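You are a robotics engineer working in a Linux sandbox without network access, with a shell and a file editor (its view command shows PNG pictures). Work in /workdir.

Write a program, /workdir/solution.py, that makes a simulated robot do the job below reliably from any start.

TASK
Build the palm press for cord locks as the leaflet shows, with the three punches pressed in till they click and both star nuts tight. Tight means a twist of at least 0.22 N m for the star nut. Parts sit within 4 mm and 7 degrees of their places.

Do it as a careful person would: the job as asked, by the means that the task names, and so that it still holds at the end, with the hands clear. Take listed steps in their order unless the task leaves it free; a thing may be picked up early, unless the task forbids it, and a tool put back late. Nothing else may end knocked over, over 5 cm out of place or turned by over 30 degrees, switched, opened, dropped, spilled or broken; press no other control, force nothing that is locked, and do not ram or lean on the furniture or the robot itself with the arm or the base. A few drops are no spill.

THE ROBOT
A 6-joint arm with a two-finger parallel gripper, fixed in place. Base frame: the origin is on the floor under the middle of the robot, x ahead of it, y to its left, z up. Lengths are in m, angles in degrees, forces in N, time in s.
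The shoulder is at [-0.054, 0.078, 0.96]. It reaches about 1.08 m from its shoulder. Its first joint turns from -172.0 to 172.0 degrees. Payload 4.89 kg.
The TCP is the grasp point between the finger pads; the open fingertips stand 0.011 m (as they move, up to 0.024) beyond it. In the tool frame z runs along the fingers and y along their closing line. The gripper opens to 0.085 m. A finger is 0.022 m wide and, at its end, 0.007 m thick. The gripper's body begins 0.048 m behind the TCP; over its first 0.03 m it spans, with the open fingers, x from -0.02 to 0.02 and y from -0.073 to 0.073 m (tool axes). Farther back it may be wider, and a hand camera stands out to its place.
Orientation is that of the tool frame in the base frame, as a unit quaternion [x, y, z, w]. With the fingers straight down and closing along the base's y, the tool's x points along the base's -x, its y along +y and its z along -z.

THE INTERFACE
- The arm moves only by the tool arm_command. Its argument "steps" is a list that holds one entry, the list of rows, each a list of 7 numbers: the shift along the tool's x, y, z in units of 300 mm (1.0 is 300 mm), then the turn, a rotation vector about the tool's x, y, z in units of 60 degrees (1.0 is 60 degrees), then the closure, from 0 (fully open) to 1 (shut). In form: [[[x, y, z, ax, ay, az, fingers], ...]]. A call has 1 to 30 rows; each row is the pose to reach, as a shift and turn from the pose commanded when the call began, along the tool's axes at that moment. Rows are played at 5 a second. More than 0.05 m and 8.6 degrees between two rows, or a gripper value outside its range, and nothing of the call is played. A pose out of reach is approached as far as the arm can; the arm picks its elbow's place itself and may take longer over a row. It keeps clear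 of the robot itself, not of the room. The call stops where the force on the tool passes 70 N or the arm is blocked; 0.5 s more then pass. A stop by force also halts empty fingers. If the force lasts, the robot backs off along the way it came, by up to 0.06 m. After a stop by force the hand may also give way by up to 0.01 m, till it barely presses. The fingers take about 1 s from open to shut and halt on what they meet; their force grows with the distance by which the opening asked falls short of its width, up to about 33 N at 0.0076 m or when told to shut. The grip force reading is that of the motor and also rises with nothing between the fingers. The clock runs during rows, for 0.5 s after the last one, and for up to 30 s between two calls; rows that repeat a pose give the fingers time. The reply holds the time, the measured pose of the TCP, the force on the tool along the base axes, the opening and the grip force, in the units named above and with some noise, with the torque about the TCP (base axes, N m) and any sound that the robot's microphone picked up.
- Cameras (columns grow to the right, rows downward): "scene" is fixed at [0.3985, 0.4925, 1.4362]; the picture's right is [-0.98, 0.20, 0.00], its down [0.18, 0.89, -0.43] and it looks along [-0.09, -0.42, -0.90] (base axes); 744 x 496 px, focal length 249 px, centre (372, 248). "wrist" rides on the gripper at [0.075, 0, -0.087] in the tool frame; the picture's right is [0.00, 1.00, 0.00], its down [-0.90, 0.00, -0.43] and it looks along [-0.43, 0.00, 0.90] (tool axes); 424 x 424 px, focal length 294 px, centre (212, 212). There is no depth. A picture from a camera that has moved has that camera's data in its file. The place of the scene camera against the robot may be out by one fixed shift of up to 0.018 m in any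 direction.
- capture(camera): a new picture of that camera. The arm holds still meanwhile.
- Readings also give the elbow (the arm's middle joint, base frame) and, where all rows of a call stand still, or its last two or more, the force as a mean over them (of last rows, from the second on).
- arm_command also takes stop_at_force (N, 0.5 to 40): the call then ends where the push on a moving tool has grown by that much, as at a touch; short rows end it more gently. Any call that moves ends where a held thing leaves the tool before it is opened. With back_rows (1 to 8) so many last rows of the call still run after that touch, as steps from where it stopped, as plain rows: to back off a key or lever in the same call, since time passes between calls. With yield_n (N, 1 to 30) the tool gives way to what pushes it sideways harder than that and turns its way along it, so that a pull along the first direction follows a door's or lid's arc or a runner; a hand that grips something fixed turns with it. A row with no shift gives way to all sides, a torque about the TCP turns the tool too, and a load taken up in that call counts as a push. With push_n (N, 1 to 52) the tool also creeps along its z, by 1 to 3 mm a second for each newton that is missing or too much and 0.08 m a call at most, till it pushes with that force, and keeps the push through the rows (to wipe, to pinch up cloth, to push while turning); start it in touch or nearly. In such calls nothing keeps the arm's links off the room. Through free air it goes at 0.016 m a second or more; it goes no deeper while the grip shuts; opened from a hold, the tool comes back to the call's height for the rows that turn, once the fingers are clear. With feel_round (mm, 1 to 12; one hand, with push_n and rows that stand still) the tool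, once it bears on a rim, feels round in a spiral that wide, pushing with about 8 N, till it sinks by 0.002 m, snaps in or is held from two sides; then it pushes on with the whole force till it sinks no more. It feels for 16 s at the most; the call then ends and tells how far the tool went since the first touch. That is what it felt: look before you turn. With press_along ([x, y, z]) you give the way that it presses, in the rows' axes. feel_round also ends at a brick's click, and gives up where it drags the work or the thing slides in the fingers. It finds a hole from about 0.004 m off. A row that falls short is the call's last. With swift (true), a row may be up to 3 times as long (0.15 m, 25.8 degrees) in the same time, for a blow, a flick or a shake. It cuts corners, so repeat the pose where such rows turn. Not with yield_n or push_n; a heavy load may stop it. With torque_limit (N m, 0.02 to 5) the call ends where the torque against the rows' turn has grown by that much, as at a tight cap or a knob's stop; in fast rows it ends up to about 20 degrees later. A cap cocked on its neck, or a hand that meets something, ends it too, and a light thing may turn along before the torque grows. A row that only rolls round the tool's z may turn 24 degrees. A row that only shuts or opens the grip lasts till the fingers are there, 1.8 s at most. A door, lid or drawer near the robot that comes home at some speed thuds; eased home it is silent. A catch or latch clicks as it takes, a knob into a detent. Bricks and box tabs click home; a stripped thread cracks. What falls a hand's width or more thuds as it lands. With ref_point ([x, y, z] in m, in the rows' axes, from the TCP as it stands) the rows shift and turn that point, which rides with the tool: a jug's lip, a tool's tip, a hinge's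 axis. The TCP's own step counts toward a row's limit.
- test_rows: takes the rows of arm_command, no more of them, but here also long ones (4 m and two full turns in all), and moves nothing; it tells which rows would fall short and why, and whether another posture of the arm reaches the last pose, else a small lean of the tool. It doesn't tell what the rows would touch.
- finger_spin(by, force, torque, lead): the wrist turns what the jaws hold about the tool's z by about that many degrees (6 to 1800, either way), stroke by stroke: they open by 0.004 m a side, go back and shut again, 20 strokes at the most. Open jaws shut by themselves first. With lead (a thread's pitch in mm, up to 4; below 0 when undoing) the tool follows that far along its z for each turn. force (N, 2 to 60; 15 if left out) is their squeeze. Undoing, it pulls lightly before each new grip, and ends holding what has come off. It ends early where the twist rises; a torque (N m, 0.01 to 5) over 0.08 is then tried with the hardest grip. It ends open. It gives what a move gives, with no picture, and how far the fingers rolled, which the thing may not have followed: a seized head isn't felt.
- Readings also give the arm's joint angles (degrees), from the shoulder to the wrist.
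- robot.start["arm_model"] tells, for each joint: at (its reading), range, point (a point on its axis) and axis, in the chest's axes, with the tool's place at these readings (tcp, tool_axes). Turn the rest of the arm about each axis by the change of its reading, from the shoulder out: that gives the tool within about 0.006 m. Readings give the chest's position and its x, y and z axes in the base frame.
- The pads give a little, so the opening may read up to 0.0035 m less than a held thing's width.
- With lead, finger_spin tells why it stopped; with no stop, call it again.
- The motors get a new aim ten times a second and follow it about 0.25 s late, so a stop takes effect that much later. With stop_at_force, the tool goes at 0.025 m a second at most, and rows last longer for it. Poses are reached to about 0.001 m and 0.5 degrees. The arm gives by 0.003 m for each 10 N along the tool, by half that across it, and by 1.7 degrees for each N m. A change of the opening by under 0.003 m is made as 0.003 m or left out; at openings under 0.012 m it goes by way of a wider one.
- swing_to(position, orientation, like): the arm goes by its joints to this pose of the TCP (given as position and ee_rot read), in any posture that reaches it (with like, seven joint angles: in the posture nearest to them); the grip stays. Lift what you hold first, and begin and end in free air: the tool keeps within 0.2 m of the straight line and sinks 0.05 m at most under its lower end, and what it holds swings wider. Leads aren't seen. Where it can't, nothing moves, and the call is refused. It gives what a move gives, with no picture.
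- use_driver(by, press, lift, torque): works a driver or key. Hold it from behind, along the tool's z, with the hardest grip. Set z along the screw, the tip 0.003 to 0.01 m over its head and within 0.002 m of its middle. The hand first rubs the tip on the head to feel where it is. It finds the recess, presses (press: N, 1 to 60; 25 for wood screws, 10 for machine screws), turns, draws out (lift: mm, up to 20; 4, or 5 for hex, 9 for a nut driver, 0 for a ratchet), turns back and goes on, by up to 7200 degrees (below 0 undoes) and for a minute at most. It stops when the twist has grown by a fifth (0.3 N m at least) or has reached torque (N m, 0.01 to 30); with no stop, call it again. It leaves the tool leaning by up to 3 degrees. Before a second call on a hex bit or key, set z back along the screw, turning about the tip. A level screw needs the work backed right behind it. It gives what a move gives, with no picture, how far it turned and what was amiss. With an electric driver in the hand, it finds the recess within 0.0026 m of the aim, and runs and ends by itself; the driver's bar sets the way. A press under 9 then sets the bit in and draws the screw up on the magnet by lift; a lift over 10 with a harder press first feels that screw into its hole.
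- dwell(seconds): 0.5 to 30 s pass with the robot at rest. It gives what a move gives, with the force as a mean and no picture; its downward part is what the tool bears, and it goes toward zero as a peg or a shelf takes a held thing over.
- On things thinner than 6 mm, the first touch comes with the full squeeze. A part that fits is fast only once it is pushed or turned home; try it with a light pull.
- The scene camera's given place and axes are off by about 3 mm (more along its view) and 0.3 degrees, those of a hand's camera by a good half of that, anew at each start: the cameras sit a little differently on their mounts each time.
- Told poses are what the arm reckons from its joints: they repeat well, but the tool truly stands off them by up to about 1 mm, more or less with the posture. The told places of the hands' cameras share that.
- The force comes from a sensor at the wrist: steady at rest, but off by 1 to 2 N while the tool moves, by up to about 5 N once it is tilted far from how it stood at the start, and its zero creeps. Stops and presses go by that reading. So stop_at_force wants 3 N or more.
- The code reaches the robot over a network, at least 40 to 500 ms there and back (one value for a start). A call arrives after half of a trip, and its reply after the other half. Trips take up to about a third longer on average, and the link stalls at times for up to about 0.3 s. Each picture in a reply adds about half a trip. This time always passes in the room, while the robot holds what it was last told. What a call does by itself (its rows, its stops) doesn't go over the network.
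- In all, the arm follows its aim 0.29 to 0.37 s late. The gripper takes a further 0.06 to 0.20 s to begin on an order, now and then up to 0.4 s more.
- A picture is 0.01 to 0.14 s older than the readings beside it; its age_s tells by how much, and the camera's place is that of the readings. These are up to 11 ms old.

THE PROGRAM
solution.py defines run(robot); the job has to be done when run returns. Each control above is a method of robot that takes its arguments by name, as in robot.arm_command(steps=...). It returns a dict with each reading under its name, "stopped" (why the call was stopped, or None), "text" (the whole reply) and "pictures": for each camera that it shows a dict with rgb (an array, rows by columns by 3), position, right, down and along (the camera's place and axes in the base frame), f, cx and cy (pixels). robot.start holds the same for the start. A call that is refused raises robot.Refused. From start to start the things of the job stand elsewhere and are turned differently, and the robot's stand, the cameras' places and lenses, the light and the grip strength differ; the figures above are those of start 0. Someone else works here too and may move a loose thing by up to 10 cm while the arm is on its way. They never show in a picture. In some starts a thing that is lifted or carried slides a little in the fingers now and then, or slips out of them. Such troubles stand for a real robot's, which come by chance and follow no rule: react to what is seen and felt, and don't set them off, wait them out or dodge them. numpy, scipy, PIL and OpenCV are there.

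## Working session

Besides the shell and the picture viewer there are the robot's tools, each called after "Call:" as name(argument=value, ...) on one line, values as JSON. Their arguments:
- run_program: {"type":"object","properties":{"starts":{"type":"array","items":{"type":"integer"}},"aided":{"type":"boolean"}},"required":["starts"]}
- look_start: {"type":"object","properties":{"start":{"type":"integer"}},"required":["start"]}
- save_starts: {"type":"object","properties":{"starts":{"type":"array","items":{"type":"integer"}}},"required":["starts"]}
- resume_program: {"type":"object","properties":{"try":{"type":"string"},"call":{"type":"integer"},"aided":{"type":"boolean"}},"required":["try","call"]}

Start 0 reads:
time: 0.0
position: [0.2648, 0.5339, 1.096]
ee_rot: [0.001, 1.0, 0.0, 0.0]
contact_force: [0.0, 0.0, 0.0]
wrist_torque: [0.0, 0.0, 0.0]
opening: 0.0851
gripper_force: 0.1
joint angles: [55.5, 9.0, 0.0, 87.2, 96.1, 90.0, 55.5]
elbow: [0.092, 0.058, 1.38]
chest position: [-0.0001, 0.0, 0.9598]
chest axes: [[1.0, 0.0, 0.0], [0.0, 1.0, 0.0], [0.0, 0.0, 1.0]]
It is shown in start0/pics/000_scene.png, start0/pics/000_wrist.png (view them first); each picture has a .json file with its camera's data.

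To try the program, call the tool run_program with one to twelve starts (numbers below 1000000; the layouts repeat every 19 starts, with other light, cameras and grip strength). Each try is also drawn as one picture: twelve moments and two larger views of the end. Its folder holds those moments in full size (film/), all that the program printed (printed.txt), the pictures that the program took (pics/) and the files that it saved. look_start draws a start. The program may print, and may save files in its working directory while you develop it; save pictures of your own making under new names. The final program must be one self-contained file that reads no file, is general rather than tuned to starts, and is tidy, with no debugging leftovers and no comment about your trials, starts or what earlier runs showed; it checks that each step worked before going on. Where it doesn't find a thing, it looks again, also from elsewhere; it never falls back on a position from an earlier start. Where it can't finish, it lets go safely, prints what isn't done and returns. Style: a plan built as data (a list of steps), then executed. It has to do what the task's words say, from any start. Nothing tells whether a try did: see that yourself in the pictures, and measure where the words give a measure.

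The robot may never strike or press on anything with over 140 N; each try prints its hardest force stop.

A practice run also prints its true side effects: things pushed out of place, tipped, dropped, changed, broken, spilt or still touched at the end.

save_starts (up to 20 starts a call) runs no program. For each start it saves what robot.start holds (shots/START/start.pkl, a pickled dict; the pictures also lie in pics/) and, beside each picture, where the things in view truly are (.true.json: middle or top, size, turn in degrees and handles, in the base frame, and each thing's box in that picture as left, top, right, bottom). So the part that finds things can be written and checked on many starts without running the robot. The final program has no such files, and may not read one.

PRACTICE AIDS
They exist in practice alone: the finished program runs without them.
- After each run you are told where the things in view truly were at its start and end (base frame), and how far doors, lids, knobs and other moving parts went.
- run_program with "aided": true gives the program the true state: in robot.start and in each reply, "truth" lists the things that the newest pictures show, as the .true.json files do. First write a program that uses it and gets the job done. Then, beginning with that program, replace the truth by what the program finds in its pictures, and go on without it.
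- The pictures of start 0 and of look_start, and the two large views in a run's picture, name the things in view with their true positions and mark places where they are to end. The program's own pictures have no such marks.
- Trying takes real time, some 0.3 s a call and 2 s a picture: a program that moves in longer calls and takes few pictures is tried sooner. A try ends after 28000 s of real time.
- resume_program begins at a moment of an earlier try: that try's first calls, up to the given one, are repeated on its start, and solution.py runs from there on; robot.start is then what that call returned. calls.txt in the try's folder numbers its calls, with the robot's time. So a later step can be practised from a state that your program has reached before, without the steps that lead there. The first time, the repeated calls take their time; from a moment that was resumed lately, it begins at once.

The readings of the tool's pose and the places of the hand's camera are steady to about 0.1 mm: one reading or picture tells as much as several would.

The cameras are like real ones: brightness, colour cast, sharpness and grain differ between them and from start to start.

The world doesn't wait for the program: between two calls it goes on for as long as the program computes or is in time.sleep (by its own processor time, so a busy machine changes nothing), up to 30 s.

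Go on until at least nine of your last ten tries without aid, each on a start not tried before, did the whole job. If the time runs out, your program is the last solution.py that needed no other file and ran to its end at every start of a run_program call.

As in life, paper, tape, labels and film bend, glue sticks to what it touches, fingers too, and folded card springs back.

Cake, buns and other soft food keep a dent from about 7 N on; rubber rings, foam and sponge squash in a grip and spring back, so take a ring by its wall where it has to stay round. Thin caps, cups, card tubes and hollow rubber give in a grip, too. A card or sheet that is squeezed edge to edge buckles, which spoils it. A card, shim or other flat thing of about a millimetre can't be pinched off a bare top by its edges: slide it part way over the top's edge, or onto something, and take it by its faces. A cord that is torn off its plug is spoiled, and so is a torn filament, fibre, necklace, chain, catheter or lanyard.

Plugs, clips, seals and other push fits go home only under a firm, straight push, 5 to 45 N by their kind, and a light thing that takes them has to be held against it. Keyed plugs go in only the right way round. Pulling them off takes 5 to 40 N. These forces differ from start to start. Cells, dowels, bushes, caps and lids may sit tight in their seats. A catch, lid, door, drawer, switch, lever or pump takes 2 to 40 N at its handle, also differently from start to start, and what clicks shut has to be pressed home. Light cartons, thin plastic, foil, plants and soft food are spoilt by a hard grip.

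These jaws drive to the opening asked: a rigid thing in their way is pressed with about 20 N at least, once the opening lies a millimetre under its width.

```bash
cd /workdir; ls -laR . | head -50; cat start0/pics/*.json; nproc; free -g; python3 -V
```

```text
.:
total 16
drwxr-xr-x  4 agent agent 4096 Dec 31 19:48 .
drwxr-xr-x 22 root  root  4096 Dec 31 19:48 ..
drwxr-xr-x  2 agent agent 4096 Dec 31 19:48 pics
drwxr-xr-x  3 agent agent 4096 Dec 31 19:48 start0

./pics:
total 8
drwxr-xr-x 2 agent agent 4096 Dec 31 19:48 .
drwxr-xr-x 4 agent agent 4096 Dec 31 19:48 ..

./start0:
total 12
drwxr-xr-x 3 agent agent 4096 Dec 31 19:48 .
drwxr-xr-x 4 agent agent 4096 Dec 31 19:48 ..
drwxr-xr-x 2 agent agent 4096 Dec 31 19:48 pics

./start0/pics:
total 816
drwxr-xr-x 2 agent agent   4096 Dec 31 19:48 .
drwxr-xr-x 3 agent agent   4096 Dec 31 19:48 ..
-rw-r--r-- 1 agent agent    196 Jan  1  1970 000_scene.json
-rw-r--r-- 1 agent agent 595352 Jan  1  1970 000_scene.png
-rw-r--r-- 1 agent agent    196 Jan  1  1970 000_wrist.json
-rw-r--r-- 1 agent agent 217913 Jan  1  1970 000_wrist.png
{"position": [0.3985, 0.4925, 1.4362], "right": [-0.9798, 0.2001, 0.0], "down": [0.181, 0.8863, -0.4264], "along": [-0.0853, -0.4177, -0.9046], "f": 249.3, "cx": 372.0, "cy": 248.0, "age_s": 0.04}{"position": [0.1901, 0.5347, 1.1839], "right": [0.0019, 1.0, 0.0001], "down": [0.9033, -0.0018, 0.4291], "along": [0.4291, -0.0007, -0.9033], "f": 294.2, "cx": 212.0, "cy": 212.0, "age_s": 0.048}2
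               total        used        free      shared  buff/cache   available
Mem:               3           0           3           0           0           3
Swap:              0           0           0
Python 3.13.15
```

View /workdir/start0/pics/000_scene.png

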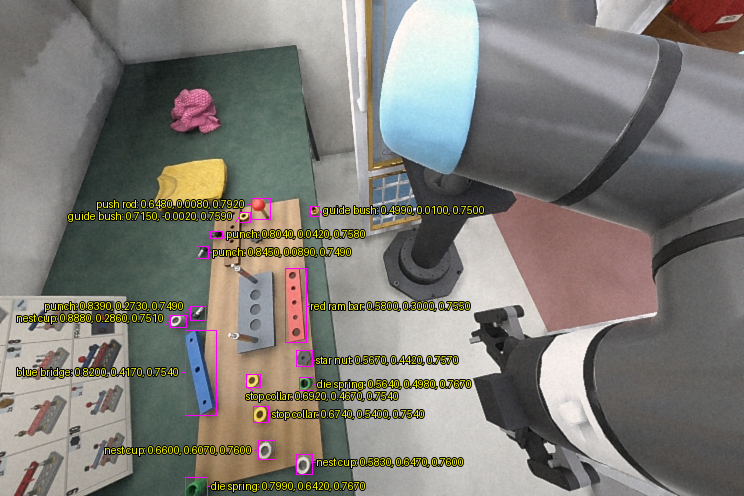

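View /workdir/start0/pics/000_wrist.png

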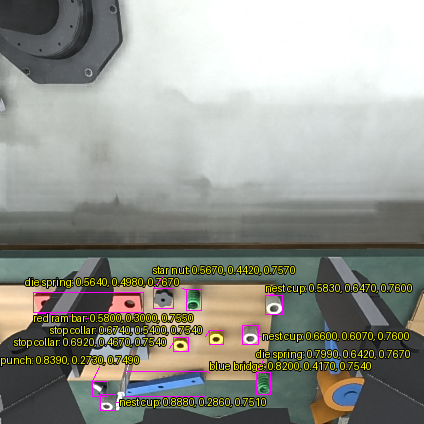

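Call:
save_starts(starts=[0,1,2,3,4,5,6,7,8,9,10,11,12,13,14,15,16,17,18])

```text
shots/0: start.pkl, pics/000_scene.true.json, pics/000_wrist.true.json
shots/1: start.pkl, pics/000_scene.true.json, pics/000_wrist.true.json
shots/2: start.pkl, pics/000_scene.true.json, pics/000_wrist.true.json
shots/3: start.pkl, pics/000_scene.true.json, pics/000_wrist.true.json
shots/4: start.pkl, pics/000_scene.true.json, pics/000_wrist.true.json
shots/5: start.pkl, pics/000_scene.true.json, pics/000_wrist.true.json
shots/6: start.pkl, pics/000_scene.true.json, pics/000_wrist.true.json
shots/7: start.pkl, pics/000_scene.true.json, pics/000_wrist.true.json
shots/8: start.pkl, pics/000_scene.true.json, pics/000_wrist.true.json
shots/9: start.pkl, pics/000_scene.true.json, pics/000_wrist.true.json
shots/10: start.pkl, pics/000_scene.true.json, pics/000_wrist.true.json
shots/11: start.pkl, pics/000_scene.true.json, pics/000_wrist.true.json
shots/12: start.pkl, pics/000_scene.true.json, pics/000_wrist.true.json
shots/13: start.pkl, pics/000_scene.true.json, pics/000_wrist.true.json
shots/14: start.pkl, pics/000_scene.true.json, pics/000_wrist.true.json
shots/15: start.pkl, pics/000_scene.true.json, pics/000_wrist.true.json
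shots/16: start.pkl, pics/000_scene.true.json, pics/000_wrist.true.json
shots/17: start.pkl, pics/000_scene.true.json, pics/000_wrist.true.json
shots/18: start.pkl, pics/000_scene.true.json, pics/000_wrist.true.json
```

Call:
look_start(start=1)

```text
time: 0.0
position: [0.5289, 0.3114, 1.0812]
ee_rot: [0.0, 1.0, 0.0, 0.0]
contact_force: [0.0, 0.0, 0.0]
wrist_torque: [0.0, 0.0, 0.0]
opening: 0.0851
gripper_force: 0.1
joint angles: [19.8, 8.0, 0.0, 90.5, 98.5, 90.0, 19.8]
elbow: [0.113, 0.0259, 1.3807]
chest position: [0.0001, -0.0002, 0.96]
chest axes: [[1.0, 0.0, 0.0], [0.0, 1.0, 0.0], [0.0, 0.0, 1.0]]
pictures: runs/002_start1/pics/000_scene.png, runs/002_start1/pics/000_wrist.png
```

```bash
cd /workdir; ls -R . | head -80
```

```text
.:
pics
runs
shots
start0

./pics:

./runs:
002_start1

./runs/002_start1:
pics

./runs/002_start1/pics:
000_scene.json
000_scene.png
000_wrist.json
000_wrist.png

./shots:
0
1
10
11
12
13
14
15
16
17
18
2
3
4
5
6
7
8
9

./shots/0:
pics
start.pkl

./shots/0/pics:
000_scene.json
000_scene.png
000_scene.true.json
000_wrist.json
000_wrist.png
000_wrist.true.json

./shots/1:
pics
start.pkl

./shots/1/pics:
000_scene.json
000_scene.png
000_scene.true.json
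000_wrist.json
000_wrist.png
000_wrist.true.json

./shots/10:
pics
start.pkl

./shots/10/pics:
000_scene.json
000_scene.png
000_scene.true.json
000_wrist.json
000_wrist.png
000_wrist.true.json

./shots/11:
pics
start.pkl
```

View /workdir/runs/002_start1/pics/000_scene.png

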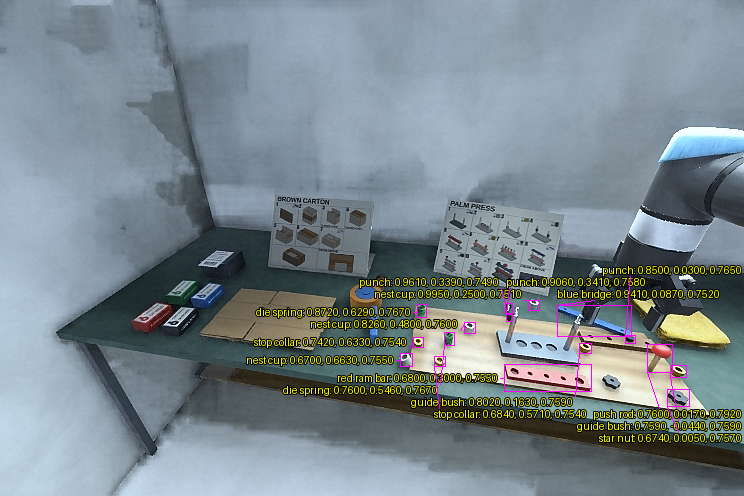

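View /workdir/runs/002_start1/pics/000_wrist.png

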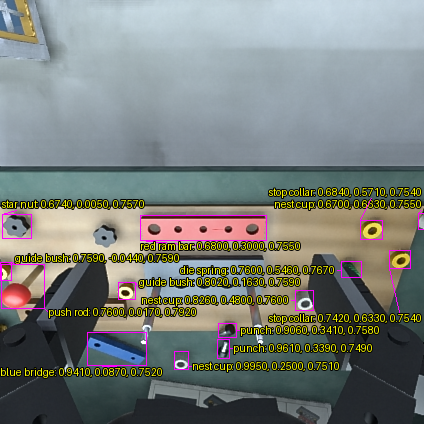

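```bash
cd /workdir; cat shots/0/pics/000_scene.true.json; echo; python3 -c "
import pickle
d=pickle.load(open('shots/0/start.pkl','rb'))
for k,v in d.items():
    if k!='pictures': print(k,repr(v))
for k,v in d['pictures'].items(): print(k,{a:(b if a!='rgb' else b.shape) for a,b in v.items()})
"; pip list 2>/dev/null; which gcc g++ cc
```

```text
{"time_s": 0.0, "things": [{"name": "red ram bar", "centre": [0.58, 0.3, 0.755], "size": [0.196, 0.038, 0.012], "yaw": -90.0, "tilt": 0, "foot_top_z": [0.749, 0.761], "box": [285, 268, 306, 342]}, {"name": "blue bridge", "centre": [0.82, 0.417, 0.754], "size": [0.196, 0.03, 0.012], "yaw": -71.0, "tilt": 10, "foot_top_z": [0.74, 0.768], "box": [185, 330, 216, 415]}, {"name": "nest cup", "centre": [0.66, 0.607, 0.76], "size": [0.028, 0.028, 0.022], "yaw": 12.0, "tilt": 0, "foot_top_z": [0.749, 0.771], "box": [258, 440, 275, 459]}, {"name": "nest cup", "centre": [0.583, 0.647, 0.76], "size": [0.028, 0.028, 0.022], "yaw": 75.0, "tilt": 0, "foot_top_z": [0.749, 0.771], "box": [296, 454, 312, 474]}, {"name": "nest cup", "centre": [0.888, 0.286, 0.751], "size": [0.028, 0.028, 0.022], "yaw": 10.0, "tilt": 0, "foot_top_z": [0.74, 0.762], "box": [170, 315, 186, 327]}, {"name": "stop collar", "centre": [0.674, 0.54, 0.754], "size": [0.029, 0.029, 0.011], "yaw": 89.0, "tilt": 0, "foot_top_z": [0.749, 0.76], "box": [253, 406, 268, 422]}, {"name": "die spring", "centre": [0.799, 0.642, 0.767], "size": [0.026, 0.024, 0.036], "yaw": -166.0, "tilt": 0, "foot_top_z": [0.749, 0.785], "box": [185, 477, 207, 496]}, {"name": "guide bush", "centre": [0.499, 0.01, 0.75], "size": [0.028, 0.028, 0.02], "yaw": -74.0, "tilt": 180, "foot_top_z": [0.74, 0.76], "box": [310, 206, 319, 216]}, {"name": "stop collar", "centre": [0.692, 0.467, 0.754], "size": [0.029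, 0.029, 0.011], "yaw": -159.0, "tilt": 0, "foot_top_z": [0.749, 0.76], "box": [246, 374, 260, 387]}, {"name": "die spring", "centre": [0.564, 0.498, 0.767], "size": [0.026, 0.024, 0.036], "yaw": -40.0, "tilt": 0, "foot_top_z": [0.749, 0.785], "box": [299, 377, 313, 390]}, {"name": "guide bush", "centre": [0.715, -0.002, 0.759], "size": [0.028, 0.028, 0.02], "yaw": -164.0, "tilt": 0, "foot_top_z": [0.749, 0.768], "box": [239, 212, 250, 222]}, {"name": "push rod", "centre": [0.648, 0.008, 0.792], "size": [0.038, 0.038, 0.087], "yaw": -10.0, "tilt": 0, "foot_top_z": [0.749, 0.836], "box": [251, 198, 270, 219]}, {"name": "punch", "centre": [0.804, 0.042, 0.758], "size": [0.021, 0.021, 0.032], "yaw": -8.0, "tilt": 77, "foot_top_z": [0.744, 0.772], "box": [210, 231, 222, 238]}, {"name": "punch", "centre": [0.839, 0.273, 0.749], "size": [0.021, 0.021, 0.032], "yaw": -6.0, "tilt": 78, "foot_top_z": [0.732, 0.766], "box": [190, 306, 205, 320]}, {"name": "punch", "centre": [0.845, 0.089, 0.749], "size": [0.021, 0.021, 0.032], "yaw": 131.0, "tilt": 78, "foot_top_z": [0.731, 0.767], "box": [197, 246, 208, 258]}, {"name": "star nut", "centre": [0.567, 0.442, 0.757], "size": [0.035, 0.035, 0.016], "yaw": -135.0, "tilt": 0, "foot_top_z": [0.749, 0.765], "box": [296, 350, 312, 366]}]}
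stopped None
text 'time: 0.0\nposition: [0.2648, 0.5339, 1.096]\nee_rot: [0.001, 1.0, 0.0, 0.0]\ncontact_force: [0.0, 0.0, 0.0]\nwrist_torque: [0.0, 0.0, 0.0]\nopening: 0.0851\ngripper_force: 0.1\njoint angles: [55.5, 9.0, 0.0, 87.2, 96.1, 90.0, 55.5]\nelbow: [0.092, 0.058, 1.38]\nchest position: [-0.0001, 0.0, 0.9598]\nchest axes: [[1.0, 0.0, 0.0], [0.0, 1.0, 0.0], [0.0, 0.0, 1.0]]'
time 0.0
position [0.2648, 0.5339, 1.096]
ee_rot [0.001, 1.0, 0.0, 0.0]
contact_force [0.0, 0.0, 0.0]
wrist_torque [0.0, 0.0, 0.0]
opening 0.0851
gripper_force 0.1
joint angles [55.5, 9.0, 0.0, 87.2, 96.1, 90.0, 55.5]
elbow [0.092, 0.058, 1.38]
chest position [-0.0001, 0.0, 0.9598]
chest axes [[1.0, 0.0, 0.0], [0.0, 1.0, 0.0], [0.0, 0.0, 1.0]]
arm_model {'at': [55.46, 8.96, 0.0, 87.16, 96.11, 90.02, 55.51], 'range': [[-170.0, 170.0], [-95.0, 112.0], [0.0, 0.0], [2.0, 164.0], [-66.0, 273.0], [-170.0, 170.0], [-175.0, 175.0]], 'point': [[0.06, 0.0, 0.0], [-0.0537, 0.0783, 0.0], [-0.0537, 0.0783, 0.0], [0.0918, 0.0585, 0.4198], [0.3128, 0.3795, 0.3781], [0.2082, 0.4515, 0.3781], [0.2649, 0.5339, 0.2781]], 'axis': [[0.0, 0.0, 1.0], [-0.8237, 0.567, 0.0], [0.0, 0.0, 0.0], [-0.8237, 0.567, 0.0], [0.8237, -0.567, 0.0], [-0.567, -0.8237, 0.0], [0.0002, -0.0002, -1.0]], 'slides': [False, False, False, False, False, False, False], 'tcp': [0.2649, 0.5339, 0.136], 'tool_axes': [[-1.0, 0.001, -0.0002], [0.001, 1.0, -0.0002], [0.0002, -0.0002, -1.0]]}
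scene {'position': array([0.3985, 0.4925, 1.4362]), 'right': array([-0.9798,  0.2001,  0.    ]), 'down': array([ 0.181 ,  0.8863, -0.4264]), 'along': array([-0.0853, -0.4177, -0.9046]), 'f': 249.3, 'cx': 372.0, 'cy': 248.0, 'age_s': 0.04, 'rgb': (496, 744, 3)}
wrist {'position': array([0.1901, 0.5347, 1.1839]), 'right': array([1.9e-03, 1.0e+00, 1.0e-04]), 'down': array([ 0.9033, -0.0018,  0.4291]), 'along': array([ 4.291e-01, -7.000e-04, -9.033e-01]), 'f': 294.2, 'cx': 212.0, 'cy': 212.0, 'age_s': 0.048, 'rgb': (424, 424, 3)}which: no gcc in (/usr/local/sbin:/usr/local/bin:/usr/sbin:/usr/bin:/sbin:/bin)
which: no g++ in (/usr/local/sbin:/usr/local/bin:/usr/sbin:/usr/bin:/sbin:/bin)
which: no cc in (/usr/local/sbin:/usr/local/bin:/usr/sbin:/usr/bin:/sbin:/bin)
```

```bash
cd /workdir; python3 -c "
import numpy, scipy, cv2, PIL; print(numpy.__version__, scipy.__version__, cv2.__version__, PIL.__version__)
import pkgutil; print([m.name for m in pkgutil.iter_modules() if not m.name.startswith('_')][-400:])
"; mkdir -p view; python3 - <<'E'
import pickle, numpy as np, cv2, json
ims=[]
for s in range(19):
    d=pickle.load(open(f'shots/{s}/start.pkl','rb'))
    p=d['pictures']['scene']; w=d['pictures']['wrist']
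    print(s,d['position'],d['ee_rot'],d['joint angles'],d['chest position'],p['position'],p['f'],p['rgb'].shape,w['f'],w['rgb'].shape)
    im=p['rgb'][:,:,::-1].copy(); cv2.putText(im,str(s),(10,30),0,1,(0,0,255),2); ims.append(cv2.resize(im,(744,496)))
ims.append(ims[0]*0)
for k in range(4):
    a=ims[k*6:k*6+6]
    while len(a)<6: a.append(ims[0]*0)
    cv2.imwrite(f'view/m{k}.png',np.vstack([np.hstack(a[i*2:i*2+2]) for i in range(3)]))
E
```

```text
2.3.5 1.16.1 4.12.0 12.3.0
['cv2', 'robot_link', 'abc', 'antigravity', 'argparse', 'ast', 'asyncio', 'base64', 'bdb', 'bisect', 'bz2', 'cProfile', 'calendar', 'cmd', 'code', 'codecs', 'codeop', 'collections', 'colorsys', 'compileall', 'concurrent', 'configparser', 'contextlib', 'contextvars', 'copy', 'copyreg', 'csv', 'ctypes', 'curses', 'dataclasses', 'datetime', 'dbm', 'decimal', 'difflib', 'dis', 'doctest', 'email', 'encodings', 'ensurepip', 'enum', 'filecmp', 'fileinput', 'fnmatch', 'fractions', 'ftplib', 'functools', 'genericpath', 'getopt', 'getpass', 'gettext', 'glob', 'graphlib', 'gzip', 'hashlib', 'heapq', 'hmac', 'html', 'http', 'idlelib', 'imaplib', 'importlib', 'inspect', 'io', 'ipaddress', 'json', 'keyword', 'linecache', 'locale', 'logging', 'lzma', 'mailbox', 'mimetypes', 'modulefinder', 'multiprocessing', 'netrc', 'ntpath', 'nturl2path', 'numbers', 'opcode', 'operator', 'optparse', 'os', 'pathlib', 'pdb', 'pickle', 'pickletools', 'pkgutil', 'platform', 'plistlib', 'poplib', 'posixpath', 'pprint', 'profile', 'pstats', 'pty', 'py_compile', 'pyclbr', 'pydoc', 'pydoc_data', 'queue', 'quopri', 'random', 're', 'reprlib', 'rlcompleter', 'runpy', 'sched', 'secrets', 'selectors', 'shelve', 'shlex', 'shutil', 'signal', 'site', 'smtplib', 'socket', 'socketserver', 'sqlite3', 'sre_compile', 'sre_constants', 'sre_parse',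 'ssl', 'stat', 'statistics', 'string', 'stringprep', 'struct', 'subprocess', 'symtable', 'sysconfig', 'tabnanny', 'tarfile', 'tempfile', 'test', 'textwrap', 'this', 'threading', 'timeit', 'tkinter', 'token', 'tokenize', 'tomllib', 'trace', 'traceback', 'tracemalloc', 'tty', 'turtle', 'turtledemo', 'types', 'typing', 'unittest', 'urllib', 'uuid', 'venv', 'warnings', 'wave', 'weakref', 'webbrowser', 'wsgiref', 'xml', 'xmlrpc', 'zipapp', 'zipfile', 'zipimport', 'zoneinfo', 'array', 'binascii', 'cmath', 'fcntl', 'grp', 'math', 'mmap', 'pyexpat', 'readline', 'resource', 'select', 'syslog', 'termios', 'unicodedata', 'xxlimited', 'xxlimited_35', 'xxsubtype', 'zlib', 'OpenGL', 'PIL', 'absl', 'etils', 'fsspec', 'glfw', 'importlib_resources', 'mujoco', 'numpy', 'scipy', 'typing_extensions', 'zipp']
0 [0.2648, 0.5339, 1.096] [0.001, 1.0, 0.0, 0.0] [55.5, 9.0, 0.0, 87.2, 96.1, 90.0, 55.5] [-0.0001, 0.0, 0.9598] [0.3985 0.4925 1.4362] 249.3 (496, 744, 3) 294.2 (424, 424, 3)
1 [0.5289, 0.3114, 1.0812] [0.0, 1.0, 0.0, 0.0] [19.8, 8.0, 0.0, 90.5, 98.5, 90.0, 19.8] [0.0001, -0.0002, 0.96] [0.0655 0.6529 1.4439] 308.9 (496, 744, 3) 294.2 (424, 424, 3)
2 [0.3024, 0.3536, 1.0206] [-0.001, 1.0, 0.0, 0.0] [37.4, -9.1, 0.0, 116.4, 107.4, 90.0, 37.3] [-0.0001, -0.0001, 0.9599] [ 0.4018 -0.635   1.4427] 300.3 (496, 744, 3) 294.2 (424, 424, 3)
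3 [0.5396, 0.1511, 1.0407] [0.0, 1.0, 0.002, 0.0] [2.0, 0.8, 0.0, 104.3, 105.1, 89.8, 2.0] [-0.0, -0.0, 0.9599] [0.0606 0.6452 1.4388] 316.7 (496, 744, 3) 294.2 (424, 424, 3)
4 [0.4063, 0.2559, 1.0504] [0.0, 1.0, 0.0, -0.001] [18.3, -9.9, 0.0, 112.6, 102.6, 90.0, 18.3] [-0.0001, -0.0, 0.9599] [0.4036 0.493  1.2763] 293.6 (496, 744, 3) 294.2 (424, 424, 3)
5 [0.5, -0.176, 1.0166] [0.0, 1.0, 0.0, 0.0] [-38.2, -2.2, 0.0, 111.0, 108.8, 90.0, -38.2] [0.0001, -0.0001, 0.9599] [0.2241 0.4895 1.4385] 289.0 (496, 744, 3) 294.2 (424, 424, 3)
6 [0.3618, 0.4308, 1.0693] [-0.001, 1.0, 0.0, 0.0] [40.2, 3.1, 0.0, 97.6, 100.8, 90.0, 40.2] [-0.0001, -0.0, 0.9599] [ 0.4046 -0.4836  1.2864] 363.1 (496, 744, 3) 294.2 (424, 424, 3)
7 [0.4314, 0.4289, 1.0622] [0.0, 1.0, 0.001, 0.0] [35.4, 9.0, 0.0, 92.1, 101.2, 90.0, 35.4] [0.0, -0.0, 0.9599] [0.0598 0.4881 1.2833] 325.9 (496, 744, 3) 294.2 (424, 424, 3)
8 [0.5385, 0.2884, 0.9989] [-0.001, 1.0, 0.0, 0.0] [17.2, 10.2, 0.0, 100.3, 110.5, 90.0, 17.1] [0.0, -0.0, 0.9599] [0.2308 0.6422 1.2805] 323.1 (496, 744, 3) 294.2 (424, 424, 3)
9 [0.4566, -0.1002, 1.0487] [0.0, 1.0, 0.0, 0.0] [-33.3, -13.2, 0.0, 115.4, 102.2, 90.0, -33.3] [-0.0002, -0.0001, 0.96] [0.06   0.6444 1.4386] 302.2 (496, 744, 3) 294.2 (424, 424, 3)
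10 [0.6247, 0.0785, 1.1015] [0.0, 1.0, 0.0, 0.001] [-5.7, 8.6, 0.0, 86.8, 95.5, 90.0, -5.6] [-0.0001, 0.0001, 0.96] [0.2327 0.4932 1.2816] 345.4 (496, 744, 3) 294.2 (424, 424, 3)
11 [0.3422, 0.3317, 1.0052] [0.001, 1.0, 0.0, -0.001] [31.7, -7.2, 0.0, 117.3, 109.9, 90.0, 31.7] [0.0, 0.0002, 0.9598] [ 0.4112 -0.6369  1.2873] 315.0 (496, 744, 3) 294.2 (424, 424, 3)
12 [0.5327, -0.1753, 1.038] [0.0, 1.0, 0.0, 0.0] [-35.7, 1.1, 0.0, 104.4, 105.5, 90.0, -35.8] [0.0001, 0.0001, 0.9601] [0.233  0.4932 1.2822] 325.1 (496, 744, 3) 294.2 (424, 424, 3)
13 [0.3149, 0.3489, 1.0949] [-0.001, 1.0, 0.001, 0.001] [35.8, -10.8, 0.0, 106.8, 96.1, 90.0, 35.7] [-0.0, -0.0, 0.9599] [0.4055 0.6416 1.4376] 318.9 (496, 744, 3) 294.2 (424, 424, 3)
14 [0.4593, 0.209, 1.0748] [0.004, 1.0, 0.001, -0.001] [10.3, -7.6, 0.0, 107.0, 99.3, 89.9, 10.7] [0.0, 0.0, 0.9601] [0.4066 0.4962 1.4362] 361.3 (496, 744, 3) 294.2 (424, 424, 3)
15 [0.3362, 0.3665, 0.9964] [0.001, 1.0, -0.001, -0.001] [36.0, -3.3, 0.0, 115.1, 111.7, 90.0, 36.1] [0.0, 0.0, 0.96] [0.397  0.4928 1.4363] 279.0 (496, 744, 3) 294.2 (424, 424, 3)
16 [0.5558, 0.0761, 1.0678] [0.0, 1.0, 0.0, 0.0] [-6.8, -0.2, 0.0, 101.2, 101.1, 90.0, -6.8] [0.0001, 0.0001, 0.96] [0.4059 0.6376 1.2808] 359.5 (496, 744, 3) 294.2 (424, 424, 3)
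17 [0.1142, 0.4416, 1.0676] [0.0, 1.0, 0.0, 0.0] [65.5, -8.3, 0.0, 108.7, 100.4, 90.0, 65.5] [-0.0, 0.0001, 0.9601] [ 0.4004 -0.4836  1.445 ] 316.6 (496, 744, 3) 294.2 (424, 424, 3)
18 [0.534, 0.1991, 1.0878] [0.0, 1.0, 0.0, 0.001] [7.7, 1.0, 0.0, 97.1, 98.2, 90.0, 7.7] [-0.0, -0.0002, 0.9601] [0.4091 0.6397 1.2809] 354.4 (496, 744, 3) 294.2 (424, 424, 3)
```

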